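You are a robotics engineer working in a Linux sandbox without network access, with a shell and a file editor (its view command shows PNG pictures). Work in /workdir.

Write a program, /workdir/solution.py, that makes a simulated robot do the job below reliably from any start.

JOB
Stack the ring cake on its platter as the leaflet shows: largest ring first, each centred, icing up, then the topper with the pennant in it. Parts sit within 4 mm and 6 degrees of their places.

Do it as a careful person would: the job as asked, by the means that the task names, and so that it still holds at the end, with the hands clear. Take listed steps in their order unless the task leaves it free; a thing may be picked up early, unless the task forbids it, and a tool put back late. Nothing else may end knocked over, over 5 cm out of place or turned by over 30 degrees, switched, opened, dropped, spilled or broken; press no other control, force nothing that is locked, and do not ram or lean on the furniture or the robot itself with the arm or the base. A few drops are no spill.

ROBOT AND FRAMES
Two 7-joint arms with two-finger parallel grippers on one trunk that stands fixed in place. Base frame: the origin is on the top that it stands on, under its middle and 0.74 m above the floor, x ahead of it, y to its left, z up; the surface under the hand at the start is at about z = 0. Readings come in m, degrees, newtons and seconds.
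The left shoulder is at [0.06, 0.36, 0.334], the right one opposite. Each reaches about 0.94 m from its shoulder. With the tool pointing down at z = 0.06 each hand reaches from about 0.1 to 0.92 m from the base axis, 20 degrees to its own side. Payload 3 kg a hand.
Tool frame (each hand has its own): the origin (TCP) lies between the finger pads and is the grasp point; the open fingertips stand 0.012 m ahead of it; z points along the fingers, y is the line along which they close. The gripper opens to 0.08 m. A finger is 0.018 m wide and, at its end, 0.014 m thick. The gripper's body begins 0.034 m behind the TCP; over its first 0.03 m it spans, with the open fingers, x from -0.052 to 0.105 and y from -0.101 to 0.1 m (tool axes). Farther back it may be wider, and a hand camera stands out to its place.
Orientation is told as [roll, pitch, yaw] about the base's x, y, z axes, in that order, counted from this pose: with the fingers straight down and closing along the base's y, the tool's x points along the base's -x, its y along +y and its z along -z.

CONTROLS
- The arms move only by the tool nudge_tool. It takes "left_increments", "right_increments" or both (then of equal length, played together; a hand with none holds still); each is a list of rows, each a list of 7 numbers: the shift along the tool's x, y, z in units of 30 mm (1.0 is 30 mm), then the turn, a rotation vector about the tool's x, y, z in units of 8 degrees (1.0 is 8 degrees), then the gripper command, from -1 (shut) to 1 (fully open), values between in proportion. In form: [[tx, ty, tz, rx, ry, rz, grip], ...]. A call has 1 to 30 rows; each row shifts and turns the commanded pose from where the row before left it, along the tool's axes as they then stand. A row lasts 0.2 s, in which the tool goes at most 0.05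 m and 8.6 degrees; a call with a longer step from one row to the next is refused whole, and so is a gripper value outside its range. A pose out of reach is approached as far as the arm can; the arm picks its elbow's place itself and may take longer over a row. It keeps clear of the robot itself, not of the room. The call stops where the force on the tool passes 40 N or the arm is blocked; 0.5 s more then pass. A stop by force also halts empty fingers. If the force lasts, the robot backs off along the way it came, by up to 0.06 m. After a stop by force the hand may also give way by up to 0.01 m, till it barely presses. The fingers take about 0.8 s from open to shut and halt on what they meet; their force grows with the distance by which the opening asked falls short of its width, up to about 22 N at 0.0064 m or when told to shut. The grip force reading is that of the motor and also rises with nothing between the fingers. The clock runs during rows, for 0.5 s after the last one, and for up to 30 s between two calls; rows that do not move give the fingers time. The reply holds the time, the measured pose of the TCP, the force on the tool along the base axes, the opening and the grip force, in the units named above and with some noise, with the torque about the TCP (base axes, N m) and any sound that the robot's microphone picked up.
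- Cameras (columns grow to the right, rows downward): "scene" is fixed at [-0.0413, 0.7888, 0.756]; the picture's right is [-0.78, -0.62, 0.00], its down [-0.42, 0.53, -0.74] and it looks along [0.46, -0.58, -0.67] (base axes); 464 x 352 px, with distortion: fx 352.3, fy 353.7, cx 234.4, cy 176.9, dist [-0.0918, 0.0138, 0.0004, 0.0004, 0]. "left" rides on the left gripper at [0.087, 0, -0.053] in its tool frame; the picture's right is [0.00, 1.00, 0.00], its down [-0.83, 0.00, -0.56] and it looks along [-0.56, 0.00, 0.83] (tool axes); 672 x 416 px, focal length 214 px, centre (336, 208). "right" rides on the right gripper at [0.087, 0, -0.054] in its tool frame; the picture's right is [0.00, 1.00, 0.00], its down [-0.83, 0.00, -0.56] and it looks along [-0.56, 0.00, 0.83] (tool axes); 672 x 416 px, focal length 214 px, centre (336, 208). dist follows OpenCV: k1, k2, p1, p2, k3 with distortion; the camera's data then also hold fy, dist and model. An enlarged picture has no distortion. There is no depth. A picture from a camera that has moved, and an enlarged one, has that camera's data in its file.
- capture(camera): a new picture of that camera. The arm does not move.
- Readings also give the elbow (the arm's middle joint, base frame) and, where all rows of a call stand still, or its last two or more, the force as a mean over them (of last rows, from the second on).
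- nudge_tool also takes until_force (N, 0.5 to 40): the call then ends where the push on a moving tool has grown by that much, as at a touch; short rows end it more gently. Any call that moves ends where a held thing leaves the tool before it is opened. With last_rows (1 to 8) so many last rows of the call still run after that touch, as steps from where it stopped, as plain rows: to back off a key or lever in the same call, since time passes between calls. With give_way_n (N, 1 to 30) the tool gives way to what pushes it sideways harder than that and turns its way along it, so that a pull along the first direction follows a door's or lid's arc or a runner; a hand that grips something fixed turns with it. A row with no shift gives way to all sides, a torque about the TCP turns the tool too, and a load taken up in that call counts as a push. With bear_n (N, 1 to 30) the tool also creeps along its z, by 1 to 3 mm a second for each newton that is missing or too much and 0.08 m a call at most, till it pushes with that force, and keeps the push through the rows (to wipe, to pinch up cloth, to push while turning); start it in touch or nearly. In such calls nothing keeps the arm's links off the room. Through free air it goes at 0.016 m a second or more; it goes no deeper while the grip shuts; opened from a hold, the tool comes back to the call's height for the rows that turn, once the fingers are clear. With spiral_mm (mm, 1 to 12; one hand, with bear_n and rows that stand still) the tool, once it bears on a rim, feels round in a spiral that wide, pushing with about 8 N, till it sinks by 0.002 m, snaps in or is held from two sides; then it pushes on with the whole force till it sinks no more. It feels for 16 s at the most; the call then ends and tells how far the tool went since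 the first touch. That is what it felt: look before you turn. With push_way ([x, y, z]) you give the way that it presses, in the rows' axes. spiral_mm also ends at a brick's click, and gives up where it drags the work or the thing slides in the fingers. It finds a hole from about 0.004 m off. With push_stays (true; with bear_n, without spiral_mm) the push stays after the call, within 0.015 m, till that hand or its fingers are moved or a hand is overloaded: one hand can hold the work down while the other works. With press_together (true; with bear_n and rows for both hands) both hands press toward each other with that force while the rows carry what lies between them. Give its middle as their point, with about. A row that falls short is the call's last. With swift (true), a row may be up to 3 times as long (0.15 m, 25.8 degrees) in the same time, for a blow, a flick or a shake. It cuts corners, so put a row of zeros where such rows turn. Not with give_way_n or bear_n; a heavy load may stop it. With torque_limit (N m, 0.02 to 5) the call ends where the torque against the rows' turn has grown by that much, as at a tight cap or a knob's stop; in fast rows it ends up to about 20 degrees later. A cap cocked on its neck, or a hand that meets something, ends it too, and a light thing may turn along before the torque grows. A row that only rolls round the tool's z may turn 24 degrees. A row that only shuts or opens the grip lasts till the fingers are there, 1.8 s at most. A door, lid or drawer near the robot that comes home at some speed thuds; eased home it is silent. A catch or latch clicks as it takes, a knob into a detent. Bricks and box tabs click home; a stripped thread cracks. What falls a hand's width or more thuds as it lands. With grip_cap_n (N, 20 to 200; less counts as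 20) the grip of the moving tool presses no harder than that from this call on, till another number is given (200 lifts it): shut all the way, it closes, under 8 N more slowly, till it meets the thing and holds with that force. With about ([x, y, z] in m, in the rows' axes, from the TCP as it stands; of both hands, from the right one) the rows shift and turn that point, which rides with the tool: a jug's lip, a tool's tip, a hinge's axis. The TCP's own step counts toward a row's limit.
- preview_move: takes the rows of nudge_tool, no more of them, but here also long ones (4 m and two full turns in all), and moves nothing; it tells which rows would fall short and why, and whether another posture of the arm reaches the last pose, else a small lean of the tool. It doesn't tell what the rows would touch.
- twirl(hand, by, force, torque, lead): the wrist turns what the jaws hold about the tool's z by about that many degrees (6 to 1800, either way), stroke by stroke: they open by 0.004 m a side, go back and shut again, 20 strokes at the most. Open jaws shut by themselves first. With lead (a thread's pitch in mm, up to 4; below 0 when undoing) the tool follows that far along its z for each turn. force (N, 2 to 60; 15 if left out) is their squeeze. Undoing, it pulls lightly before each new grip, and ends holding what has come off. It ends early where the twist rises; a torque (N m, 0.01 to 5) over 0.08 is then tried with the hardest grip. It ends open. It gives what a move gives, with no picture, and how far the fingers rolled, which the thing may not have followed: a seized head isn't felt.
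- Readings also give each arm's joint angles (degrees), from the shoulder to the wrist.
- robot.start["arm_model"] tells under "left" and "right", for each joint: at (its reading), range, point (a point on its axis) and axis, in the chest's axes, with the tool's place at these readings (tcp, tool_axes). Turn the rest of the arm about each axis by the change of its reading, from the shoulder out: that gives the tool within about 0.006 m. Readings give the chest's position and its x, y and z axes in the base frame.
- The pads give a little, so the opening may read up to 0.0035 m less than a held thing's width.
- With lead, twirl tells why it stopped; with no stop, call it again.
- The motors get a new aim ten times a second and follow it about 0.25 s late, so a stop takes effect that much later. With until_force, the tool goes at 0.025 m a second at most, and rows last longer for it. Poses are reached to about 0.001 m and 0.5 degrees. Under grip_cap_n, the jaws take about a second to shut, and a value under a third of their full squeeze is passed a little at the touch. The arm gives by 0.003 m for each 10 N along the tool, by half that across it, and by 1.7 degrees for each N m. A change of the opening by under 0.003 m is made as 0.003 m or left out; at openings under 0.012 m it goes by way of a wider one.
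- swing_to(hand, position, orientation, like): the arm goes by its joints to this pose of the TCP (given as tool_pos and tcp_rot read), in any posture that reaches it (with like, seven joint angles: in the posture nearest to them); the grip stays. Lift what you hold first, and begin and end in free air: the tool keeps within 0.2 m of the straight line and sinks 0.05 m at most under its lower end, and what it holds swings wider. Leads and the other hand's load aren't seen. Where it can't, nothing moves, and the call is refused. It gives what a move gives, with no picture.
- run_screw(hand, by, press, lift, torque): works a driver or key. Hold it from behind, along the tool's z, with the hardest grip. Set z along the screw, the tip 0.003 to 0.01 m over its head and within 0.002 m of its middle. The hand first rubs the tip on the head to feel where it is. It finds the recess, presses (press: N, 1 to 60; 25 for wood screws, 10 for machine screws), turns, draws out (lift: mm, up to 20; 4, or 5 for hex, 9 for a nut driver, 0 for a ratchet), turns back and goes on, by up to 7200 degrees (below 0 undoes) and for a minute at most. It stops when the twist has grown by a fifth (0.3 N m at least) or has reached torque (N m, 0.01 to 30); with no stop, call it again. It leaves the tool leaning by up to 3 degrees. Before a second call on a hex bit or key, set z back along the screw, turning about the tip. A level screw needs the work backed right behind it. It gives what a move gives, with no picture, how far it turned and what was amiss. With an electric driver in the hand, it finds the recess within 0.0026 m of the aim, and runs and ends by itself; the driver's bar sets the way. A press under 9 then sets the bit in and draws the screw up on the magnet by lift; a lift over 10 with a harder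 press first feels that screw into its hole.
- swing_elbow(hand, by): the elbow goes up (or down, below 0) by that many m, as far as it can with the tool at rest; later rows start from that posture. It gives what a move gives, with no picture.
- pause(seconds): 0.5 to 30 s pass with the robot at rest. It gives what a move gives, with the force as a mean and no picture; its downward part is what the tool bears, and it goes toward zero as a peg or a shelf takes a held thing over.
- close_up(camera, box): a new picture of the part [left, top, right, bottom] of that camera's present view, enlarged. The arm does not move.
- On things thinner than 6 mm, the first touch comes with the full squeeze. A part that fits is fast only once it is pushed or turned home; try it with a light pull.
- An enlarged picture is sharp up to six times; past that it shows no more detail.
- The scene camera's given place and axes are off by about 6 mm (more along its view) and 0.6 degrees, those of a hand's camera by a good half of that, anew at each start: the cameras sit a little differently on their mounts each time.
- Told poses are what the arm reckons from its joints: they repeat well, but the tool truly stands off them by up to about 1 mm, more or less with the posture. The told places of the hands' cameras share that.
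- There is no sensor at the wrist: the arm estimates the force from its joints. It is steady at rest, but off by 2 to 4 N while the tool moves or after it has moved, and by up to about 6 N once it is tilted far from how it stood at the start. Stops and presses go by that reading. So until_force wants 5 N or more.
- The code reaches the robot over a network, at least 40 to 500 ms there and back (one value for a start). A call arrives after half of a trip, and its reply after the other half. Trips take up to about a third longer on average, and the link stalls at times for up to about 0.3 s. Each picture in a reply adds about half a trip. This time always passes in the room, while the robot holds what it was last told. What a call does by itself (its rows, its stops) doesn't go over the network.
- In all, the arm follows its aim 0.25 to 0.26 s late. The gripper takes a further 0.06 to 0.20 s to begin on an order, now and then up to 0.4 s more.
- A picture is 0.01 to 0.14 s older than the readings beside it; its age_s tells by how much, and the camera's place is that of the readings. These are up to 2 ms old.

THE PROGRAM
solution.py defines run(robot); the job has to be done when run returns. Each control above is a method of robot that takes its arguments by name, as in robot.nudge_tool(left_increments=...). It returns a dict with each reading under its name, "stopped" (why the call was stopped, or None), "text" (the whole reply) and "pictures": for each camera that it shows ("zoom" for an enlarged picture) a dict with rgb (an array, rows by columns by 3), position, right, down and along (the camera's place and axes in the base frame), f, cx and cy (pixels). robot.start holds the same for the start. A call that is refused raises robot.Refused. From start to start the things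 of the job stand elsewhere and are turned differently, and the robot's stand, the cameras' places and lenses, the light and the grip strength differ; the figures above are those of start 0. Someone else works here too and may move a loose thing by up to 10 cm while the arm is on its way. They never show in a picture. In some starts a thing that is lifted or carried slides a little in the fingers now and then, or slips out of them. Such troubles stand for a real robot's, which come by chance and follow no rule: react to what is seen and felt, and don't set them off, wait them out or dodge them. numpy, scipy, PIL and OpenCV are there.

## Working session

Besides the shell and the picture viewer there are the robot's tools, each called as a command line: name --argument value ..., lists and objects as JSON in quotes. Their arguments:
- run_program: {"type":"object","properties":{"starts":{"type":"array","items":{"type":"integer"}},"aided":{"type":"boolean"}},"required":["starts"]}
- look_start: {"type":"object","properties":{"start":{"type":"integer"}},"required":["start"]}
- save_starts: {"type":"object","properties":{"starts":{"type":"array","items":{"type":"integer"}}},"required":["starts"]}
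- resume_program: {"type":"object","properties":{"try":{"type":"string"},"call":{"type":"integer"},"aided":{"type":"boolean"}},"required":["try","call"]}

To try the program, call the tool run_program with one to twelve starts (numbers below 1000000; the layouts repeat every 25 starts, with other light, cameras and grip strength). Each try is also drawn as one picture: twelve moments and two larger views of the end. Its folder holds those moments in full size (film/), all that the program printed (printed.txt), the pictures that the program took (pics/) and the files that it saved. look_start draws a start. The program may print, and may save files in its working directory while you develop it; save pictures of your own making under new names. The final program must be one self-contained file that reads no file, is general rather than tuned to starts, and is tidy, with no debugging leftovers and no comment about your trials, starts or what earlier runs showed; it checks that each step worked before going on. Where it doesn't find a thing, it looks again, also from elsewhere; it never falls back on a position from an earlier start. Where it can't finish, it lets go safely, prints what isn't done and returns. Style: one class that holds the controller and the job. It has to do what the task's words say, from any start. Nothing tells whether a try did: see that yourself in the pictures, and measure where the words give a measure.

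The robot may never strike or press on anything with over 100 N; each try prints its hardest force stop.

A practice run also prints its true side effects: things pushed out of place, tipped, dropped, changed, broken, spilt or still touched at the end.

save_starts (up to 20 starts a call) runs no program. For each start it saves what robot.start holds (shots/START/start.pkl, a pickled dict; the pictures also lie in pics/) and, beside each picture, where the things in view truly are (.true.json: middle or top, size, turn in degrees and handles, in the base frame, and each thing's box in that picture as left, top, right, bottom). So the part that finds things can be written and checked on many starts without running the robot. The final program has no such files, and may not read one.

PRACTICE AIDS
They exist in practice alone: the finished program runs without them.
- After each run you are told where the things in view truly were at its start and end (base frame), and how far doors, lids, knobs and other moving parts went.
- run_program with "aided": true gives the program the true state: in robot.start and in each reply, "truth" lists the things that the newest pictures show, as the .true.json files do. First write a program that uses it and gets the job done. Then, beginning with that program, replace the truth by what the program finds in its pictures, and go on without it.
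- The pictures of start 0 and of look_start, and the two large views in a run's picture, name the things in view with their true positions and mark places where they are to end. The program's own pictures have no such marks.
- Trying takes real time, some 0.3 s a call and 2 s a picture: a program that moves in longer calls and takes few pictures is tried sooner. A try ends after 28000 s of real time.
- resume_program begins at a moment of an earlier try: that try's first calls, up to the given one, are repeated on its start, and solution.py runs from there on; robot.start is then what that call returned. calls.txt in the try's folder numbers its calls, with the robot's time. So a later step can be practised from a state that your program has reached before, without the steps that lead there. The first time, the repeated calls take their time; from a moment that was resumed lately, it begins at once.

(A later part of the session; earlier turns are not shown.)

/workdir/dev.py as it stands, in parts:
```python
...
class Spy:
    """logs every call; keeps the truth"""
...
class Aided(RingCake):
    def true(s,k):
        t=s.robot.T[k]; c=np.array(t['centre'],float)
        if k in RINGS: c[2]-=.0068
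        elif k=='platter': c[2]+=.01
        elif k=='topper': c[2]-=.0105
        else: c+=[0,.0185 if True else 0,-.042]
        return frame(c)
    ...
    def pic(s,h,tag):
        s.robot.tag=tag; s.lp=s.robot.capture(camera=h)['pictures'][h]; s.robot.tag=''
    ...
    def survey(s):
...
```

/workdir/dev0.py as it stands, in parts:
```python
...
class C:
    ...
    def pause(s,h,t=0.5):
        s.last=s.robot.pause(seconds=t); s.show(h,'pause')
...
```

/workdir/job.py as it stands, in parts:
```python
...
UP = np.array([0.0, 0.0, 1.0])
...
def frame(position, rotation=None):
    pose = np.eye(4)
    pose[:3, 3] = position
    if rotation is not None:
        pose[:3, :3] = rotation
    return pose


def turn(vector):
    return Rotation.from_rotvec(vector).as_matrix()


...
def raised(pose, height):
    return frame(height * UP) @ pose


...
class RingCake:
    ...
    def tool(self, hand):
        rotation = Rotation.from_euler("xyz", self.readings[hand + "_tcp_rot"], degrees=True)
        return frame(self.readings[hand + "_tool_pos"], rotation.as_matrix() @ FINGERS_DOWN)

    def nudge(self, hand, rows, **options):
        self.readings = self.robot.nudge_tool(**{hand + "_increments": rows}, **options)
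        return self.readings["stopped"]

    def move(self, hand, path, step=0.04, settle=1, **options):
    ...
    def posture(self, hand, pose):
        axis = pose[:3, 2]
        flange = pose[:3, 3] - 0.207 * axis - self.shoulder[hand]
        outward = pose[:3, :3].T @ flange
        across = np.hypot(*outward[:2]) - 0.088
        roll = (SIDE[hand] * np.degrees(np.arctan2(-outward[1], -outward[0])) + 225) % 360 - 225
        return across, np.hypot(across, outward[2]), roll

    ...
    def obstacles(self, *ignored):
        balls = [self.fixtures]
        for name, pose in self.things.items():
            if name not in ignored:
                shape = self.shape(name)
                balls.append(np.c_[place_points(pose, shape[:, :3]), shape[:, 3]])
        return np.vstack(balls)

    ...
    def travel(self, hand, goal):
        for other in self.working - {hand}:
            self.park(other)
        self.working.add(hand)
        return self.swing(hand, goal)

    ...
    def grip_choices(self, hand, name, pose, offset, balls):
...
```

```bash
cd /workdir; cat > an11.py <<'E'
import json,glob,sys
rows=[]
for k in (0,1,3,5,6,7,8,10):
    L=[json.loads(l) for l in open(f'runs/011_start{k}/cyc.txt')]
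    last=None;i=0
    for c in L:
        i = i+1 if c['D']==last else 0; last=c['D']; c['i']=i;c['k']=k; rows.append(c)
for c in sorted([c for c in rows if c['i']==0 and c['D']>70],key=lambda c:(c['w'],c['k'])):
    R=c['R'];S=c['S']
    print(c['k'],c['D'],'w',c['w'],'wait',c['wait'],' '.join('%.1f/%.1f%s'%(r[0],r[1],'!' if r[2] else '') for r in R),'| tilt',max(s[3] for s in S),'dx',S[0][0])
E
python3 an11.py; for k in 0 3 5; do grep -i -A12 "side effect" runs/011_start$k/*.txt | head -20; done; ls runs/011_start0
```

```text
0 130 w 9 wait 0 14.8/12.5 12.5/12.4 12.3/11.9 12.2/11.6 12.2/11.5 | tilt 0 dx -0.9
1 80 w 9 wait 1 11.7/10.1 11.0/8.0 11.0/8.2 11.0/8.3 11.0/8.1 11.0/7.8 | tilt 0 dx 1.0
6 100 w 9 wait 1 11.7/12.7 11.2/10.8 11.2/11.4 11.0/10.5 11.0/10.7 11.0/10.5 | tilt 0 dx 0.8
7 120 w 9 wait 1 12.4/15.5 11.3/8.2 11.4/8.5 11.4/8.5 11.4/9.0 11.4/8.2 | tilt 0 dx 0.8
7 80 w 9 wait 0 12.0/11.7 11.6/10.1 11.5/9.3 11.4/9.8 11.4/9.6 | tilt 0 dx -0.1
8 150 w 9 wait 0 12.9/14.2 11.7/13.9 11.3/11.2 11.3/11.2 11.7/12.0 | tilt 6 dx 1.5
8 120 w 9 wait 0 12.9/15.2 12.1/12.2 16.0/0.5 | tilt 13 dx 0.8
0 140 w 10 wait 1 14.6/16.8 12.9/10.1 12.7/9.0 12.7/9.0 12.7/8.9 12.7/9.7 | tilt 0 dx -1.3
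0 150 w 10 wait 0 14.8/16.9 13.5/10.3 3.0/0.0! | tilt 0 dx -1.4
0 100 w 10 wait 1 12.3/9.3 12.2/8.6 12.0/7.9 12.0/8.1 12.0/8.4 12.0/8.8 | tilt 0 dx -0.2
3 140 w 10 wait 1 13.9/14.2 12.8/11.0 12.5/10.6 12.5/10.6 12.5/10.5 12.5/10.2 | tilt 1 dx -0.1
3 100 w 10 wait 1 12.8/11.9 12.2/10.4 12.2/9.9 12.2/9.9 12.2/9.4 12.2/9.5 | tilt 0 dx 0.8
5 140 w 10 wait 1 12.2/19.4 9.9/45.0 8.0/44.6! 9.1/0.0 | tilt 0 dx -2.8
5 120 w 10 wait 1 11.8/18.1 11.4/12.3 11.4/11.9 11.0/12.0 11.0/11.6 11.0/11.7 | tilt 0 dx -0.3
5 80 w 10 wait 0 11.8/16.0 11.4/12.0 11.4/11.9 11.4/11.9 11.4/12.2 | tilt 0 dx 1.2
6 80 w 10 wait 1 13.6/17.6 12.1/9.2 11.9/8.8 11.9/8.2 11.9/8.3 11.9/8.5 | tilt 0 dx -1.1
7 150 w 10 wait 0 14.8/17.1 13.1/12.2 12.7/10.4 12.6/10.2 12.4/10.3 | tilt 1 dx -1.3
8 130 w 10 wait 0 12.5/11.7 11.7/9.2 11.3/7.8 11.3/8.1 11.3/6.0 | tilt 1 dx -1.1
10 150 w 10 wait 1 12.0/8.9 11.4/5.8 11.2/6.5 11.2/5.8 11.2/5.4 11.2/5.2 | tilt 1 dx 5.4
10 120 w 10 wait 0 13.1/17.2 12.2/12.6 11.8/12.3 11.8/12.0 11.7/11.5 | tilt 0 dx -0.6
10 130 w 10 wait 0 14.2/17.6 12.2/13.3 11.8/10.0 11.8/9.6 11.8/9.3 | tilt 0 dx 0.4
0 120 w 11 wait 0 13.9/9.6 13.5/8.2 13.5/8.7 13.5/8.4 13.5/8.0 | tilt 0 dx 0.3
0 80 w 11 wait 0 15.0/13.0 13.9/10.0 13.7/9.9 13.7/9.9 13.7/9.8 | tilt 0 dx -0.1
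3 130 w 11 wait 0 13.6/9.3 12.5/6.1 12.2/5.6 12.2/4.4 12.2/5.1 | tilt 1 dx 2.4
5 150 w 11 wait 1 12.5/10.3 11.4/5.9 11.0/5.7 11.0/5.6 11.0/4.9 11.0/5.0 | tilt 1 dx 6.3
6 140 w 11 wait 0 14.5/18.1 12.8/9.4 12.5/8.4 12.5/8.8 12.5/7.9 | tilt 1 dx -0.2
6 130 w 11 wait 0 13.6/11.0 12.5/7.2 12.3/6.2 12.3/5.7 12.1/5.3 | tilt 1 dx 1.5
7 130 w 11 wait 0 14.8/14.1 13.4/9.6 13.2/9.8 13.0/9.4 13.0/8.6 | tilt 0 dx 0.1
8 140 w 11 wait 0 13.3/8.3 12.1/4.8 12.1/4.3 11.7/3.5 11.7/4.2 | tilt 0 dx -3.2
8 80 w 11 wait 0 14.8/14.5 12.9/9.5 12.9/9.2 12.9/7.7 12.9/8.3 | tilt 0 dx 0.7
10 140 w 11 wait 1 14.4/19.1 13.0/10.6 12.6/10.4 12.5/10.0 12.5/9.2 12.5/9.3 | tilt 0 dx 0.6
10 80 w 11 wait 1 14.1/14.9 12.8/10.1 12.6/9.6 12.6/9.9 12.6/9.3 12.6/9.0 | tilt 0 dx -1.1
1 120 w 12 wait 0 13.4/4.1 12.8/2.8 12.5/2.6 12.5/2.1 12.3/1.1 | tilt 2 dx 1.2
1 100 w 12 wait 1 15.2/13.0 13.6/6.0 13.4/6.2 13.4/6.2 13.4/6.1 13.4/5.6 | tilt 0 dx -0.5
1 130 w 12 wait 1 13.6/5.0 13.0/3.2 12.8/2.1 12.8/2.8 12.8/2.6 12.3/1.5 | tilt 3 dx -3.9
3 150 w 12 wait 1 13.9/6.3 13.0/4.8 12.8/4.0 12.8/3.5 12.8/3.8 12.2/2.0 | tilt 2 dx -5.3
3 120 w 12 wait 1 14.8/10.7 13.3/7.1 13.3/5.2 13.3/5.7 13.3/6.0 13.3/5.5 | tilt 0 dx 0.2
3 80 w 12 wait 0 14.8/11.9 13.3/6.1 13.3/6.2 13.3/6.0 13.3/5.8 | tilt 0 dx -0.3
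5 130 w 12 wait 1 12.9/6.5 12.5/5.3 9.9/44.5! 11.8/0.1 | tilt 0 dx -2.4
6 150 w 12 wait 0 13.2/5.3 12.8/3.7 12.8/3.5 12.8/3.5 12.3/2.2! | tilt 5 dx -6.1
6 120 w 12 wait 0 14.5/10.6 13.2/6.2 13.0/5.8 13.0/5.6 13.0/5.7 | tilt 1 dx 1.2
7 140 w 12 wait 0 12.5/3.2 10.2/29.2! 11.8/0.0 | tilt 0 dx 1.4
8 100 w 12 wait 1 13.7/6.7 12.9/4.3 12.5/4.0 12.5/3.3 12.5/3.0 12.5/3.9 | tilt 1 dx -0.7
10 100 w 12 wait 1 14.6/13.7 13.1/8.2 13.4/4.8 13.4/5.4 13.4/5.0 13.4/5.6 | tilt 0 dx -0.6
1 140 w 13 wait 1 15.0/7.5 13.9/4.4 13.2/3.8 13.2/2.9 13.2/3.5 13.0/2.2! | tilt 3 dx -2.5
1 150 w 13 wait 1 15.4/9.8 14.1/6.1 14.1/3.6 14.1/3.8 14.1/3.4 13.6/2.5 | tilt 3 dx -1.8
5 100 w 13 wait 0 14.8/18.4 13.7/7.1 13.7/6.3 13.7/7.4 13.7/7.4 | tilt 0 dx 0.1
7 100 w 13 wait 1 14.9/7.5 13.8/4.0 13.6/3.5 13.4/3.6 13.4/3.7 13.4/3.5 | tilt 1 dx -0.8
calls.txt
cyc.txt
film
film.png
log.pkl
out.txt
pics
printed.txt
solution.py
```

```bash
cd /workdir; cat > an11.py <<'E'
import json,glob,sys,pickle
for k in (0,1,3,5,6,7,8,10):
    L=[json.loads(l) for l in open(f'runs/011_start{k}/cyc.txt')]
    P=pickle.load(open(f'runs/011_start{k}/log.pkl','rb')); T=P[-1]['T']
    print('==',k)
    for D in (140,150,120,100,80,130):
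        print(D,' | '.join('%d: %.1f/%.0f>%.1f/%.1f'%(c['w'],c['R'][0][0],c['R'][0][1],c['R'][-2 if len(c['R'])>4 else -1][0],c['R'][-2 if len(c['R'])>4 else -1][1]) for c in L if c['D']==D),T[D]['size'])
print(T[150])
E
python3 an11.py; cat runs/011_start0/printed.txt | head; head -5 runs/011_start0/calls.txt
```

```text
== 0
140 10: 14.6/17>12.7/8.9 | 9: 12.5/12>10.8/8.4 | 9: 12.7/11>12.0/11.3 | 11: 12.7/6>11.8/3.6 | 12: 13.9/6>12.9/3.4 | 11: 14.4/13>13.1/7.5 | 10: 12.3/9>11.2/5.6 [0.14, 0.14, 0.013]
150 10: 14.8/17>3.0/0.0 [0.15, 0.15, 0.013]
120 11: 13.9/10>13.5/8.4 | 9: 15.0/14>12.3/12.6 | 13: 11.6/22>12.7/0.2 [0.12, 0.12, 0.013]
100 10: 12.3/9>12.0/8.4 | 13: 15.2/8>14.1/5.4 | 13: 14.8/5>13.7/3.3 | 12: 14.1/7>12.7/4.0 [0.1, 0.1, 0.013]
80 11: 15.0/13>13.7/9.9 | 12: 14.4/8>13.5/6.4 | 10: 13.1/10>13.1/10.4 | 11: 14.4/13>12.9/7.1 [0.08, 0.08, 0.013]
130 9: 14.8/12>12.2/11.6 | 11: 14.1/11>12.5/5.9 | 10: 12.3/7>11.4/4.8 | 13: 11.2/19>12.9/0.0 | 13: 14.6/6>13.9/3.9 [0.13, 0.13, 0.013]
== 1
140 13: 15.0/8>13.2/3.5 | 9: 13.2/15>10.6/8.7 | 10: 12.5/9>11.0/4.6 | 13: 13.9/2>12.5/0.1 | 12: 11.7/0>11.7/0.1 | 10: 10.6/3>10.3/2.9 | 10: 11.0/4>10.6/2.7 [0.14, 0.14, 0.013]
150 13: 15.4/10>14.1/3.4 | 10: 12.5/9>11.0/5.5 | 11: 15.0/14>12.5/5.2 | 13: 14.7/6>13.6/3.6 | 12: 11.7/27>11.9/0.1 [0.15, 0.15, 0.013]
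120 12: 13.4/4>12.5/2.1 | 10: 12.5/9>11.2/6.1 | 10: 13.0/11>11.9/8.0 | 9: 13.6/16>11.2/8.6 | 10: 12.1/8>10.8/3.5 [0.12, 0.12, 0.013]
100 12: 15.2/13>13.4/6.1 | 9: 12.3/12>11.0/7.7 | 12: 13.9/4>12.8/2.3 | 13: 14.5/5>13.6/2.0 [0.1, 0.1, 0.013]
80 9: 11.7/10>11.0/8.1 | 10: 12.5/11>11.7/5.8 | 13: 14.7/6>13.6/3.0 | 9: 11.9/12>10.8/9.8 [0.08, 0.08, 0.013]
130 12: 13.6/5>12.8/2.6 | 13: 13.2/12>12.5/0.0 [0.13, 0.13, 0.013]
== 3
140 10: 13.9/14>12.5/10.5 | 9: 12.2/12>9.3/0.1 | 13: 15.1/6>13.9/3.6 | 11: 12.8/5>11.9/3.1 | 12: 13.0/3>12.8/3.1 | 9: 14.5/17>11.9/10.2 | 10: 12.5/8>11.3/5.5 [0.14, 0.14, 0.013]
150 12: 13.9/6>12.8/3.8 | 9: 11.6/9>10.7/7.1 | 10: 12.5/8>9.3/0.1 | 10: 14.5/14>12.5/8.9 | 10: 13.3/12>12.2/8.8 | 10: 11.9/6>11.3/3.6 | 9: 12.8/13>11.9/10.1 [0.15, 0.15, 0.013]
120 12: 14.8/11>13.3/6.0 | 12: 14.5/8>13.0/4.6 | 10: 13.0/10>11.6/6.4 | 13: 13.6/3>13.3/2.0 | 9: 13.9/16>11.6/10.4 [0.12, 0.12, 0.013]
100 10: 12.8/12>12.2/9.4 | 10: 15.1/17>9.6/0.1 | 12: 14.8/9>13.6/6.8 | 11: 13.3/7>12.2/4.3 [0.1, 0.1, 0.013]
80 12: 14.8/12>13.3/6.0 | 13: 15.1/8>13.9/4.7 | 13: 15.4/8>13.9/5.5 | 11: 15.1/13>12.8/8.2 [0.08, 0.08, 0.013]
130 11: 13.6/9>12.2/4.4 | 12: 14.8/8>13.3/4.8 | 11: 15.4/14>13.0/8.8 | 9: 13.9/16>11.9/10.5 | 9: 11.9/11>10.4/7.5 [0.13, 0.13, 0.013]
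== 5
140 10: 12.2/19>9.1/0.0 [0.14, 0.14, 0.013]
150 11: 12.5/10>11.0/4.9 | 10: 11.8/15>11.4/8.6 | 10: 11.0/12>9.5/0.1 [0.15, 0.15, 0.013]
120 10: 11.8/18>11.0/11.6 | 9: 11.0/16>9.5/3.9 | 11: 8.7/38>11.0/0.0 [0.12, 0.12, 0.013]
100 13: 14.8/18>13.7/7.4 | 10: 12.5/22>11.4/9.0 | 9: 11.0/17>10.6/15.2 | 9: 10.6/16>9.9/7.7 [0.1, 0.1, 0.013]
80 10: 11.8/16>11.4/11.9 | 12: 12.9/11>12.9/6.1 | 11: 12.2/9>12.2/8.4 | 10: 11.4/13>11.4/12.9 [0.08, 0.08, 0.013]
130 12: 12.9/6>11.8/0.1 [0.13, 0.13, 0.013]
== 6
140 11: 14.5/18>12.5/8.8 | 11: 12.5/7>11.2/3.9 | 12: 12.5/16>11.7/0.1 [0.14, 0.14, 0.013]
150 12: 13.2/5>12.8/3.5 | 9: 12.1/15>10.1/6.7 | 12: 14.3/11>12.8/5.8 | 11: 14.3/15>12.5/5.8 | 10: 13.2/15>11.2/6.1 | 12: 11.4/8>10.3/4.3 | 12: 12.3/0>12.3/0.0 [0.15, 0.15, 0.013]
120 12: 14.5/11>13.0/5.6 | 13: 15.2/11>13.6/6.0 | 13: 14.1/5>13.2/2.6 | 13: 14.3/4>13.4/0.1 [0.12, 0.12, 0.013]
100 9: 11.7/13>11.0/10.7 | 11: 13.2/12>12.5/7.2 | 13: 13.0/2>13.0/0.8 | 9: 12.1/14>11.2/10.0 [0.1, 0.1, 0.013]
80 10: 13.6/18>11.9/8.3 | 13: 14.5/6>13.6/2.9 | 10: 11.9/8>11.7/7.9 | 11: 13.4/12>12.5/8.5 [0.08, 0.08, 0.013]
130 11: 13.6/11>12.3/5.7 | 11: 14.5/17>12.5/8.9 | 11: 12.8/7>11.7/3.4 | 12: 15.0/15>13.2/6.5 | 10: 12.3/10>11.0/5.4 [0.13, 0.13, 0.013]
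== 7
140 12: 12.5/3>11.8/0.0 [0.14, 0.14, 0.013]
150 10: 14.8/17>12.6/10.2 | 11: 12.7/7>11.8/4.2 | 9: 13.8/18>11.5/11.1 | 11: 12.1/4>12.2/3.9 | 12: 11.6/26>12.2/0.1 | 11: 12.1/2>11.2/0.1 [0.15, 0.15, 0.013]
120 9: 12.4/16>11.4/9.0 | 9: 12.4/15>11.0/11.3 | 13: 13.0/0>13.0/0.1 | 10: 11.6/4>10.9/2.2 | 9: 11.0/11>9.8/4.9 [0.12, 0.12, 0.013]
100 13: 14.9/8>13.4/3.7 | 10: 14.6/20>12.6/10.5 | 13: 14.6/6>13.4/2.9 | 12: 13.8/7>12.8/4.4 [0.1, 0.1, 0.013]
80 9: 12.0/12>11.4/9.8 | 11: 13.6/9>12.4/6.1 | 9: 11.9/14>11.2/8.6 | 13: 10.7/29>12.6/0.1 [0.08, 0.08, 0.013]
130 11: 14.8/14>13.0/9.4 | 13: 13.4/1>14.0/3.0 | 12: 15.0/13>13.1/7.3 | 10: 13.0/12>11.5/6.2 | 9: 12.7/14>11.5/11.2 [0.13, 0.13, 0.013]
== 8
140 11: 13.3/8>11.7/3.5 | 13: 14.8/7>13.7/2.8 | 9: 12.9/14>11.3/8.9 | 10: 13.3/14>9.0/0.0 | 10: 12.1/9>10.9/5.0 | 11: 14.0/12>12.5/7.3 [0.14, 0.14, 0.013]
150 9: 12.9/14>11.3/11.2 | 12: 14.0/7>12.9/4.1 | 10: 12.5/13>10.9/5.4 | 12: 12.1/0>12.1/0.0 | 11: 12.1/3>12.5/3.8 | 13: 14.4/6>13.7/3.3 | 12: 12.5/8>12.9/2.0 [0.15, 0.15, 0.013]
120 9: 12.9/15>16.0/0.5 | 9: 11.7/14>10.1/6.6 | 10: 12.5/8>10.9/4.5 | 9: 13.7/23>11.3/12.2 | 9: 11.3/9>9.7/5.2 [0.12, 0.12, 0.013]
100 12: 13.7/7>12.5/3.0 | 9: 12.1/11>11.3/10.1 | 12: 14.4/12>13.3/5.2 | 11: 13.7/15>12.5/7.3 [0.1, 0.1, 0.013]
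80 11: 14.8/14>12.9/7.7 | 9: 12.1/11>11.3/10.0 | 13: 13.7/6>13.3/0.2 [0.08, 0.08, 0.013]
130 10: 12.5/12>11.3/8.1 | 9: 12.1/13>10.5/5.6 | 11: 13.7/13>12.1/5.9 | 9: 11.7/11>10.5/6.9 | 10: 12.1/9>10.9/3.6 [0.13, 0.13, 0.013]
== 10
140 11: 14.4/19>12.5/9.2 | 11: 14.2/15>12.6/8.6 | 10: 13.9/21>11.8/10.4 | 9: 12.5/20>10.9/11.5 | 9: 12.5/17>10.9/11.5 | 10: 11.2/6>10.4/3.7 | 11: 9.1/31>11.2/0.2 [0.14, 0.14, 0.013]
150 10: 12.0/9>11.2/5.4 | 10: 12.2/9>11.2/4.9 | 12: 14.7/12>13.0/6.9 | 9: 12.0/15>10.4/8.6 | 10: 12.2/10>10.9/5.7 | 10: 11.7/9>10.9/5.8 | 12: 12.8/3>13.0/3.8 [0.15, 0.15, 0.013]
120 10: 13.1/17>11.8/12.0 | 13: 12.8/0>13.3/1.7 | 10: 13.4/16>12.0/10.0 | 13: 13.0/0>13.0/0.1 | 13: 14.6/6>13.8/2.7 [0.12, 0.12, 0.013]
100 12: 14.6/14>13.4/5.0 | 13: 14.7/8>13.6/4.1 | 12: 14.2/14>13.4/5.7 | 12: 14.1/11>12.8/6.0 [0.1, 0.1, 0.013]
80 11: 14.1/15>12.6/9.3 | 12: 14.2/10>13.3/6.7 | 11: 14.1/14>12.6/9.4 | 11: 13.1/13>12.5/9.8 [0.08, 0.08, 0.013]
130 10: 14.2/18>11.8/9.6 | 13: 13.4/3>13.4/2.9 | 9: 11.8/12>11.0/10.4 | 9: 11.8/17>10.6/7.5 | 13: 12.6/0>12.6/0.1 [0.13, 0.13, 0.013]
{'name': 'almond cake ring', 'centre': [0.444, -0.195, 0.012], 'size': [0.15, 0.15, 0.013], 'yaw': -83.0, 'tilt': 0, 'foot_top_z': [0.005, 0.018]}
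1 0.8 s nudge_tool
2 2.4 s swing_to
3 3.2 s nudge_tool
4 6.0 s swing_to
5 6.8 s nudge_tool
```

```bash
cd /workdir; cat > solution.py <<'E'
import sys; sys.path.insert(0,'/workdir')
from dev import *
import json
def run(robot):
    sys.stdout=open('out.txt','w',buffering=1); out=open('cyc.txt','w',buffering=1)
    spy=Spy(robot); j=Aided(spy); j.survey(); rng=np.random.default_rng(int(robot.start['left_tool_pos'][0]*1e4))
    def rd(h): r=j.readings; return [round(r[h+'_gripper_width']*1000,1),r[h+'_gripper_force'],int(bool(r['stopped'])),r['time']]
    for h,D in(('right',120),('right',100),('right',80),('right',140),('right',150),('left',130),('left',70)):
        for k in j.things: j.things[k]=j.true(k)
        w0=max(0,D-76)/1000; j.grip_plan=lambda name:([0.],.0135,w0)
        ch=j.grip_choices(h,D,j.things[D],0,j.obstacles(D))
        if not ch: print('no grip',D); continue
        g=max(ch,key=lambda c:c[0])[2]; j.opening[h]=w0
        j.travel(h,raised(g,.04)); j.pic(h,'a'); j.move(h,[raised(g,.018)],settle=0)
        if np.linalg.norm((j.true(D)-j.things[D])[:3,3])>.002: j.move(h,[raised(g,.03)],settle=5); continue
        if not j.move(h,[g],step=.005,until_force=6,settle=0): j.move(h,[raised(g,.03)]); continue
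        spy.held=D; rel0=np.linalg.inv(j.tool(h))@j.true(D); R=[]
        for w in np.minimum(80,D-np.array([69,66,63,60,57])):
            j.opening[h]=float(w)/1000; j.nudge(h,[[0.]*6+[float(w)/40-1]]); R.append([int(w)]+rd(h))
            if R[-1][2]>3 or w==80: break
        j.readings=spy.pause(seconds=1.); R.append([int(w)]+rd(h))
        d=np.r_[rng.normal(size=2),0]; d*=.03/np.linalg.norm(d); S=[]
        for i,(P,st) in enumerate(((raised(g,.028),.012),(frame(d)@raised(g,.028),.03),(raised(g,.028),.03),(raised(g,.001),.009))):
            j.move(h,[P],step=st,settle=0); R.append([int(w)]+rd(h))
            if i==0: j.pic(h,'lift %d'%D)
            dd=((np.linalg.inv(j.tool(h))@j.true(D)-rel0)[:3,3]*1000).round(1); S.append([*dd.tolist(),spy.T[D]['tilt']])
            if dd[2]>15: break
        print(json.dumps(dict(h=h,D=D,R=R,S=S)),file=out)
        j.nudge(h,[[0.]*6+[w0/.04-1]]); j.opening[h]=w0; j.move(h,[raised(j.aim[h],.04)],settle=0); spy.held=None
        j.pic(h,'after %d'%D)
    pickle.dump([e for e in spy.log if e['pictures']],open('log.pkl','wb'))
E
```

```text
(no output)
```

run_program --starts '[0,5,3]' --aided true

```text
start 0: the program ran to its end; ended at 190 s after 143 calls; force stops 0; side effects: none; picture: runs/012_start0/film.png
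truly, at the start (base frame, m): almond cake ring middle [0.44, -0.205, 0.012], turned -90.0 degrees; almond cake ring middle [0.445, -0.025, 0.012], turned -90.0 degrees; almond cake ring middle [0.45, 0.495, 0.012], turned -90.0 degrees; almond cake ring middle [0.285, 0.055, 0.012], turned -90.0 degrees; almond cake ring middle [0.31, 0.435, 0.012], turned -90.0 degrees; almond cake ring middle [0.295, -0.09, 0.012], turned -90.0 degrees; almond cake ring middle [0.306, -0.211, 0.012], turned 1.0 degrees; almond cake ring middle [0.47, 0.12, 0.012], turned -90.0 degrees; almond cake ring middle [0.465, 0.36, 0.012], turned -90.0 degrees; almond cake ring middle [0.33, 0.548, 0.012], turned -90.0 degrees; almond cake ring middle [0.44, -0.205, 0.012], turned -90.0 degrees; striped cake topper middle [0.485, 0.275, 0.029], turned -90.0 degrees; cake pennant middle [0.485, 0.19, 0.046], turned -90.0 degrees; ring cake leaflet middle [0.63, 0.145, 0.133], turned -90.0 degrees; cake platter middle [0.3, 0.25, 0.015], turned -90.0 degrees; pastry board middle [0.36, 0.145, 0.013], turned -90.0 degrees
truly, at the end (base frame, m): almond cake ring middle [0.44, -0.205, 0.012], turned -90.0 degrees; almond cake ring middle [0.446, -0.025, 0.012], turned -90.0 degrees; almond cake ring middle [0.423, 0.51, 0.012], turned -90.0 degrees; almond cake ring middle [0.285, 0.055, 0.012], turned -90.0 degrees; almond cake ring middle [0.31, 0.435, 0.012], turned -90.0 degrees; almond cake ring middle [0.295, -0.09, 0.012], turned -90.0 degrees; almond cake ring middle [0.306, -0.211, 0.012], turned 1.0 degrees; almond cake ring middle [0.47, 0.12, 0.012], turned -90.0 degrees; almond cake ring middle [0.465, 0.36, 0.012], turned -90.0 degrees; almond cake ring middle [0.33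, 0.548, 0.012], turned -90.0 degrees; almond cake ring middle [0.44, -0.205, 0.012], turned -90.0 degrees; striped cake topper middle [0.485, 0.275, 0.029], turned -90.0 degrees; cake platter middle [0.3, 0.25, 0.015], turned -90.0 degrees; pastry board middle [0.36, 0.145, 0.013], turned -90.0 degrees; ring cake leaflet middle [0.63, 0.145, 0.133], turned -90.0 degrees; yellow t-shirt middle [0.356, -0.375, 0.045], its own corners (two of the hem, then the upper outer ends) [[0.354, -0.438, 0.007], [0.351, -0.386, 0.006], [0.452, -0.319, 0.006], [0.273, -0.424, 0.006]], the middle of its top edge [0.38, -0.322, 0.021], 16% lying open

start 5: the program ran to its end; ended at 215 s after 157 calls; force stops 0; side effects: none; picture: runs/012_start5/film.png
truly, at the start (base frame, m): almond cake ring middle [0.44, -0.205, 0.012], turned -90.0 degrees; almond cake ring middle [0.445, -0.025, 0.012], turned -90.0 degrees; almond cake ring middle [0.45, 0.495, 0.012], turned -90.0 degrees; almond cake ring middle [0.285, 0.055, 0.012], turned -90.0 degrees; almond cake ring middle [0.31, 0.435, 0.012], turned -90.0 degrees; almond cake ring middle [0.295, -0.09, 0.012], turned -90.0 degrees; almond cake ring middle [0.29, -0.225, 0.012], turned -90.0 degrees; almond cake ring middle [0.47, 0.12, 0.012], turned -90.0 degrees; almond cake ring middle [0.457, 0.351, 0.012], turned 117.0 degrees; almond cake ring middle [0.314, 0.541, 0.012], turned 102.0 degrees; almond cake ring middle [0.44, -0.205, 0.012], turned -90.0 degrees; striped cake topper middle [0.485, 0.275, 0.029], turned -90.0 degrees; cake pennant middle [0.485, 0.19, 0.046], turned -90.0 degrees; ring cake leaflet middle [0.63, 0.145, 0.133], turned -90.0 degrees; pastry board middle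 [0.36, 0.145, 0.013], turned -90.0 degrees; cake platter middle [0.3, 0.25, 0.015], turned -90.0 degrees
truly, at the end (base frame, m): almond cake ring middle [0.44, -0.205, 0.012], turned -90.0 degrees; almond cake ring middle [0.445, -0.026, 0.012], turned -90.0 degrees; almond cake ring middle [0.45, 0.496, 0.012], turned -90.0 degrees; almond cake ring middle [0.285, 0.054, 0.012], turned -90.0 degrees; almond cake ring middle [0.31, 0.435, 0.012], turned -90.0 degrees; almond cake ring middle [0.295, -0.091, 0.012], turned -90.0 degrees; almond cake ring middle [0.29, -0.225, 0.012], turned -90.0 degrees; almond cake ring middle [0.47, 0.12, 0.012], turned -90.0 degrees; almond cake ring middle [0.457, 0.351, 0.012], turned 117.0 degrees; almond cake ring middle [0.314, 0.541, 0.012], turned 102.0 degrees; almond cake ring middle [0.44, -0.205, 0.012], turned -90.0 degrees; striped cake topper middle [0.485, 0.275, 0.029], turned -90.0 degrees; cake pennant middle [0.485, 0.19, 0.046], turned -90.0 degrees; cake platter middle [0.3, 0.25, 0.015], turned -90.0 degrees; pastry board middle [0.36, 0.145, 0.013], turned -90.0 degrees; ring cake leaflet middle [0.63, 0.145, 0.133], turned -90.0 degrees

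start 3: the program ran to its end; ended at 204 s after 157 calls; force stops 0; side effects: none; picture: runs/012_start3/film.png
truly, at the start (base frame, m): almond cake ring middle [0.44, -0.255, 0.012], turned -90.0 degrees; almond cake ring middle [0.445, -0.075, 0.012], turned -90.0 degrees; almond cake ring middle [0.45, 0.445, 0.012], turned -90.0 degrees; almond cake ring middle [0.285, 0.005, 0.012], turned -90.0 degrees; almond cake ring middle [0.31, 0.385, 0.012], turned -90.0 degrees; almond cake ring middle [0.295, -0.14, 0.012], turned -90.0 degrees; almond cake ring middle [0.273, -0.269, 0.012], turned -35.0 degrees; almond cake ring middle [0.47, 0.07, 0.012], turned -90.0 degrees; almond cake ring middle [0.465, 0.31, 0.012], turned -90.0 degrees; almond cake ring middle [0.33, 0.498, 0.012], turned -90.0 degrees; almond cake ring middle [0.44, -0.255, 0.012], turned -90.0 degrees; striped cake topper middle [0.485, 0.225, 0.029], turned -90.0 degrees; cake pennant middle [0.485, 0.14, 0.046], turned -90.0 degrees; ring cake leaflet middle [0.63, 0.095, 0.133], turned -90.0 degrees; cake platter middle [0.3, 0.2, 0.015], turned -90.0 degrees; pastry board middle [0.36, 0.095, 0.013], turned -90.0 degrees
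truly, at the end (base frame, m): almond cake ring middle [0.44, -0.255, 0.012], turned -90.0 degrees; almond cake ring middle [0.445, -0.076, 0.012], turned -90.0 degrees; almond cake ring middle [0.45, 0.445, 0.012], turned -90.0 degrees; almond cake ring middle [0.285, 0.005, 0.012], turned -90.0 degrees; almond cake ring middle [0.31, 0.385, 0.012], turned -90.0 degrees; almond cake ring middle [0.295, -0.14, 0.012], turned -90.0 degrees; almond cake ring middle [0.273, -0.269, 0.012], turned -35.0 degrees; almond cake ring middle [0.47, 0.07, 0.012], turned -90.0 degrees; almond cake ring middle [0.465, 0.31, 0.012], turned -90.0 degrees; almond cake ring middle [0.33, 0.498, 0.012], turned -90.0 degrees; almond cake ring middle [0.44, -0.255, 0.012], turned -90.0 degrees; striped cake topper middle [0.485, 0.225, 0.029], turned -90.0 degrees; cake pennant middle [0.485, 0.14, 0.046], turned -90.0 degrees; cake platter middle [0.3, 0.2, 0.015], turned -90.0 degrees; pastry board middle [0.36, 0.095, 0.013], turned -90.0 degrees; ring cake leaflet middle [0.63, 0.095, 0.133], turned -90.0 degrees
```

```bash
cd /workdir; cat > an12.py <<'E'
import json,sys
run=sys.argv[1]
for k in sys.argv[2:]:
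    print('==',k); print(open(f'runs/{run}_start{k}/out.txt').read()[:1500])
    for l in open(f'runs/{run}_start{k}/cyc.txt'):
        c=json.loads(l); print(c['D'],' '.join('%d:%.1f/%.1f%s'%(r[0],r[1],r[2],'!' if r[3] else '') for r in c['R']),c['S'][0],c['S'][-2:])
E
python3 an12.py 012 0 5 3
```

```text
== 0
   MOVED 130 [0.45, 0.495, 0.012] [0.423, 0.51, 0.012] tilt 0 nudge_tool 172.7 L [0.4501, 0.4949, 0.0589] R [0.3598, -0.6201, 0.3743]

120 51:50.9/0.1 54:54.0/0.0 57:57.0/0.0 60:58.7/0.1 63:59.7/0.1 63:59.7/0.0 63:59.7/0.1 63:59.7/0.0 63:59.7/0.1 63:59.7/0.1 [-0.3, -0.9, 0.1, 0] [[0.2, -0.1, 0.6, 0], [-0.1, -1.0, 0.3, 0]]
100 31:31.5/0.1 34:34.6/0.1 37:36.9/0.0 40:37.4/0.1 43:38.2/0.0 43:38.2/0.0 43:38.2/0.0 43:38.2/0.1 43:38.2/0.1 43:38.2/0.0 [0.2, 0.2, 0.1, 0] [[0.3, 0.7, 0.6, 0], [0.2, 0.8, 0.4, 0]]
80 11:11.2/0.0 14:14.3/0.1 17:16.3/0.0 20:16.9/0.1 23:17.5/0.2 23:17.7/0.2 23:17.7/0.1 23:17.7/0.1 23:17.7/0.0 23:17.7/0.0 [-0.6, 0.1, 0.4, 0] [[-0.1, 0.4, 0.8, 0], [-0.5, 0.2, 1.0, 0]]
140 71:71.4/0.0 74:74.5/0.2 77:77.3/0.2 80:78.7/0.1 80:78.7/0.1 80:78.7/0.1 80:78.7/0.2 80:78.7/0.0 80:78.7/0.2 [0.1, 0.1, 1.3, 0] [[-0.4, -0.2, 0.8, 0], [-0.7, -0.5, 1.5, 0]]
150 80:79.6/0.0 80:79.6/0.1 80:79.6/0.0 [-0.4, 0.3, 27.5, 0] [[-0.4, 0.3, 27.5, 0]]
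70 1:0.0/15.3 1:0.0/15.7 1:0.0/15.7 [0.5, -0.2, 28.1, 0] [[0.5, -0.2, 28.1, 0]]
== 5

120 51:50.9/0.0 54:54.0/0.2 57:57.0/0.0 60:58.9/0.0 63:60.4/0.1 63:60.4/0.0 63:60.4/0.0 63:60.4/0.1 63:60.4/0.1 63:60.4/0.1 [-0.2, -0.4, 0.3, 0] [[0.5, -0.5, 0.6, 0], [0.4, -0.6, 0.6, 0]]
100 31:31.2/0.0 34:34.2/0.1 37:36.9/0.1 40:37.6/0.0 43:38.8/0.1 43:38.8/0.0 43:39.1/0.0 43:39.1/0.1 43:39.1/0.1 43:39.1/0.0 [-0.0, 0.0, 0.7, 0] [[0.2, -0.0, 0.5, 0], [-0.6, 0.4, -0.2, 0]]
80 11:11.0/0.0 14:14.1/0.0 17:16.3/0.0 20:17.1/0.1 23:18.6/0.0 23:18.6/0.0 23:18.6/0.1 23:18.6/0.1 23:18.6/0.0 23:18.6/0.2 [0.3, -0.9, 0.9, 0] [[0.1, -0.7, 1.5, 0], [0.1, -1.2, 1.0, 0]]
140 71:71.1/0.1 74:74.1/0.1 77:77.1/0.1 80:79.0/0.0 80:79.0/0.1 80:79.0/0.1 80:79.0/0.0 80:79.0/0.1 80:79.0/0.2 [-0.8, -0.5, 0.3, 0] [[-0.0, -0.3, 0.8, 0], [-0.1, -0.9, 0.8, 0]]
150 80:79.8/0.1 80:79.8/0.0 80:79.8/0.0 [0.0, 0.1, 27.6, 0] [[0.0, 0.1, 27.6, 0]]
130 61:61.2/0.0 64:63.8/0.1 67:66.9/0.1 70:68.8/0.1 73:69.5/0.0 73:69.5/0.0 73:69.5/0.0 73:69.5/0.1 73:69.5/0.1 73:69.5/0.0 [0.0, 0.9, 0.5, 0] [[-0.2, 0.7, 0.7, 0], [-0.3, 0.5, 0.3, 0]]
70 1:0.0/33.3 1:0.0/34.0 1:0.0/33.4 [-0.7, 0.4, 27.0, 0] [[-0.7, 0.4, 27.0, 0]]
== 3

120 51:51.0/0.0 54:53.9/0.0 57:57.1/0.1 60:58.9/0.0 63:59.7/0.1 63:59.7/0.0 63:59.7/0.0 63:59.7/0.1 63:59.7/0.1 63:59.7/0.1 [-0.5, -0.4, -0.0, 0] [[-0.4, -0.4, 1.0, 0], [-0.3, 0.2, 0.5, 0]]
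100 31:31.0/0.1 34:33.9/0.1 37:36.8/0.1 40:37.4/0.0 43:38.3/0.1 43:38.3/0.1 43:38.3/0.1 43:38.3/0.1 43:38.3/0.0 43:38.3/0.0 [-0.5, 0.1, 0.7, 0] [[0.0, 0.4, 0.8, 0], [0.6, -0.0, 0.7, 0]]
80 11:11.0/0.0 14:14.2/0.0 17:16.5/0.1 20:17.1/0.2 23:17.7/0.1 23:17.7/0.0 23:17.7/0.3 23:17.7/0.0 23:17.7/0.0 23:17.7/0.0 [-0.6, 0.5, 0.7, 0] [[-0.5, -0.2, -0.2, 0], [0.3, -0.2, 0.5, 0]]
140 71:70.8/0.1 74:73.9/0.1 77:76.8/0.1 80:78.6/0.0 80:78.6/0.0 80:78.6/0.0 80:78.6/0.0 80:78.6/0.1 80:78.6/0.1 [-0.4, -0.3, 0.6, 0] [[-0.2, -0.4, 0.1, 0], [-0.2, -0.2, 0.1, 0]]
150 80:79.5/0.1 80:79.5/0.1 80:79.5/0.0 [0.2, 0.1, 27.8, 0] [[0.2, 0.1, 27.8, 0]]
130 61:60.9/0.2 64:64.1/0.1 67:67.0/0.0 70:68.4/0.1 73:69.0/0.0 73:69.0/0.1 73:69.3/0.1 73:69.3/0.0 73:69.3/0.1 73:69.3/0.1 [0.4, 0.1, 0.8, 0] [[-0.7, 0.4, 0.3, 0], [0.1, 0.1, 0.0, 0]]
70 1:0.0/18.3 1:0.0/18.9 1:0.0/18.7 [-0.7, 0.2, 28.6, 0] [[-0.7, 0.2, 28.6, 0]]
```

```bash
cd /workdir; cat > solution.py <<'E'
import sys; sys.path.insert(0,'/workdir')
from dev import *
import json
def run(robot):
    sys.stdout=open('out.txt','w',buffering=1); out=open('cyc.txt','w',buffering=1)
    spy=Spy(robot); j=Aided(spy); j.survey(); rng=np.random.default_rng(int(robot.start['left_tool_pos'][0]*1e4))
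    def rd(h): r=j.readings; return [round(r[h+'_gripper_width']*1000,1),r[h+'_gripper_force'],int(bool(r['stopped'])),r['time']]
    h='right'; last=None
    for D,x0,w in[(150,x,80) for x in(15,17,19,17,15,19,17,21,17,17)]+[(120,0,58),(120,0,59),(120,0,60),(80,0,16),(80,0,17),(80,0,18)]:
        for k in j.things: j.things[k]=j.true(k)
        w0=.062 if D==150 else (D-76)/1000; j.grip_plan=lambda name:([0.],.0135,w0)
        ch=[c for c in j.grip_choices(h,D,j.things[D],0,j.obstacles(D,50)) if c[0]>1.5]
        if last==D: ch=[c for c in ch if abs(c[1]-j.posture(h,j.aim[h])[2])<35]
        if not ch: print('no grip',D); continue
        g=ch[rng.integers(len(ch))][2]; g=g@frame([0,0,0],turn(np.radians(rng.uniform(-5,5))*UP))@frame([x0/1000,0,0]); j.opening[h]=w0
        if last!=D: j.travel(h,raised(g,.04))
        last=D; j.move(h,[raised(g,.03),raised(g,.018)],settle=0)
        if np.linalg.norm((j.true(D)-j.things[D])[:3,3])>.002: j.move(h,[raised(g,.03)],settle=5); continue
        if not j.move(h,[g],step=.005,until_force=6,settle=0): j.move(h,[raised(g,.03)]); continue
        spy.held=D; rel0=np.linalg.inv(j.tool(h))@j.true(D); R=[]
        j.opening[h]=w/1000; j.nudge(h,[[0.]*6+[w/40-1]]); R.append([int(w)]+rd(h))
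        d=np.r_[rng.normal(size=2),0]; d*=.06/np.linalg.norm(d); d[0]=-abs(d[0]); d[1]=abs(d[1]); S=[]
        for i,(P,st,se) in enumerate(((raised(g,.028),.012,0),(frame(d)@raised(g,.028),.03,20 if D==150 else 0),(raised(g,.028),.03,0),(raised(g,.001),.009,0))):
            j.move(h,[P],step=st,settle=se); R.append([int(w)]+rd(h))
            if i==0 and D==150: j.pic(h,'lift %d'%D)
            dd=((np.linalg.inv(j.tool(h))@j.true(D)-rel0)[:3,3]*1000).round(1); S.append([*dd.tolist(),spy.T[D]['tilt']])
            if dd[2]>15: break
        print(json.dumps(dict(h=h,D=D,x0=x0,R=R,S=S)),file=out)
        j.nudge(h,[[0.]*6+[w0/.04-1]]); j.opening[h]=w0; j.move(h,[raised(j.aim[h],.03)],settle=0); spy.held=None
    pickle.dump([e for e in spy.log if e['pictures']],open('log.pkl','wb'))
E
sed -i "s/print(c\['D'\],' '/print(c['D'],c.get('x0',''),' '/" an12.py
```

```text
(no output)
```

run_program --starts '[1,5]' --aided true

```text
start 1: the program ran to its end; ended at 186 s after 125 calls; force stops 0; side effects: none; picture: runs/013_start1/film.png
truly, at the start (base frame, m): almond cake ring middle [0.44, -0.205, 0.012], turned -90.0 degrees; almond cake ring middle [0.445, -0.025, 0.012], turned -90.0 degrees; almond cake ring middle [0.45, 0.495, 0.012], turned -90.0 degrees; almond cake ring middle [0.285, 0.055, 0.012], turned -90.0 degrees; almond cake ring middle [0.31, 0.435, 0.012], turned -90.0 degrees; almond cake ring middle [0.295, -0.09, 0.012], turned -90.0 degrees; almond cake ring middle [0.274, -0.222, 0.012], turned 20.0 degrees; almond cake ring middle [0.47, 0.12, 0.012], turned -90.0 degrees; almond cake ring middle [0.446, 0.347, 0.012], turned -2.0 degrees; almond cake ring middle [0.33, 0.548, 0.012], turned -90.0 degrees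; almond cake ring middle [0.44, -0.205, 0.012], turned -90.0 degrees; striped cake topper middle [0.485, 0.275, 0.029], turned -90.0 degrees; cake pennant middle [0.485, 0.19, 0.046], turned -90.0 degrees; ring cake leaflet middle [0.63, 0.145, 0.133], turned -90.0 degrees; cake platter middle [0.3, 0.25, 0.015], turned -90.0 degrees; pastry board middle [0.36, 0.145, 0.013], turned -90.0 degrees
truly, at the end (base frame, m): almond cake ring middle [0.438, -0.209, 0.012], turned -89.0 degrees; almond cake ring middle [0.445, -0.025, 0.012], turned -90.0 degrees; almond cake ring middle [0.45, 0.495, 0.012], turned -90.0 degrees; almond cake ring middle [0.284, 0.055, 0.012], turned -90.0 degrees; almond cake ring middle [0.31, 0.435, 0.012], turned -90.0 degrees; almond cake ring middle [0.295, -0.09, 0.012], turned -90.0 degrees; almond cake ring middle [0.274, -0.222, 0.012], turned 20.0 degrees; almond cake ring middle [0.47, 0.12, 0.012], turned -90.0 degrees; almond cake ring middle [0.446, 0.347, 0.012], turned -2.0 degrees; almond cake ring middle [0.33, 0.548, 0.012], turned -90.0 degrees; almond cake ring middle [0.44, -0.205, 0.012], turned -90.0 degrees; striped cake topper middle [0.485, 0.275, 0.029], turned -90.0 degrees; cake pennant middle [0.485, 0.19, 0.046], turned -90.0 degrees; pastry board middle [0.36, 0.145, 0.013], turned -90.0 degrees; ring cake leaflet middle [0.63, 0.145, 0.133], turned -90.0 degrees; cake platter middle [0.3, 0.25, 0.015], turned -90.0 degrees

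start 5: the program ran to its end; ended at 246 s after 166 calls; force stops 0; side effects: none; picture: runs/013_start5/film.png
truly, at the start (base frame, m): almond cake ring middle [0.44, -0.205, 0.012], turned -90.0 degrees; almond cake ring middle [0.445, -0.025, 0.012], turned -90.0 degrees; almond cake ring middle [0.45, 0.495, 0.012], turned -90.0 degrees; almond cake ring middle [0.285, 0.055, 0.012], turned -90.0 degrees; almond cake ring middle [0.31, 0.435, 0.012], turned -90.0 degrees; almond cake ring middle [0.295, -0.09, 0.012], turned -90.0 degrees; almond cake ring middle [0.29, -0.225, 0.012], turned -90.0 degrees; almond cake ring middle [0.47, 0.12, 0.012], turned -90.0 degrees; almond cake ring middle [0.457, 0.351, 0.012], turned 117.0 degrees; almond cake ring middle [0.314, 0.541, 0.012], turned 102.0 degrees; almond cake ring middle [0.44, -0.205, 0.012], turned -90.0 degrees; striped cake topper middle [0.485, 0.275, 0.029], turned -90.0 degrees; cake pennant middle [0.485, 0.19, 0.046], turned -90.0 degrees; ring cake leaflet middle [0.63, 0.145, 0.133], turned -90.0 degrees; pastry board middle [0.36, 0.145, 0.013], turned -90.0 degrees; cake platter middle [0.3, 0.25, 0.015], turned -90.0 degrees
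truly, at the end (base frame, m): almond cake ring middle [0.432, -0.198, 0.012], turned -89.0 degrees; almond cake ring middle [0.438, -0.018, 0.012], turned -89.0 degrees; almond cake ring middle [0.434, 0.502, 0.012], turned -89.0 degrees; almond cake ring middle [0.277, 0.057, 0.012], turned -90.0 degrees; almond cake ring middle [0.295, 0.439, 0.012], turned -89.0 degrees; almond cake ring middle [0.29, -0.086, 0.012], turned -89.0 degrees; almond cake ring middle [0.287, -0.221, 0.012], turned -89.0 degrees; almond cake ring middle [0.47, 0.12, 0.012], turned -90.0 degrees; almond cake ring middle [0.444, 0.358, 0.012], turned 118.0 degrees; almond cake ring middle [0.298, 0.545, 0.012], turned 103.0 degrees; almond cake ring middle [0.437, -0.198, 0.012], turned -89.0 degrees; striped cake topper middle [0.473, 0.282, 0.029], turned -89.0 degrees; cake pennant middle [0.488, 0.201, 0.045], turned -49.0 degrees; pastry board middle [0.35, 0.15, 0.013], turned -89.0 degrees; ring cake leaflet middle [0.63, 0.145, 0.133], turned -90.0 degrees; cake platter middle [0.289, 0.254, 0.015], turned -89.0 degrees
```

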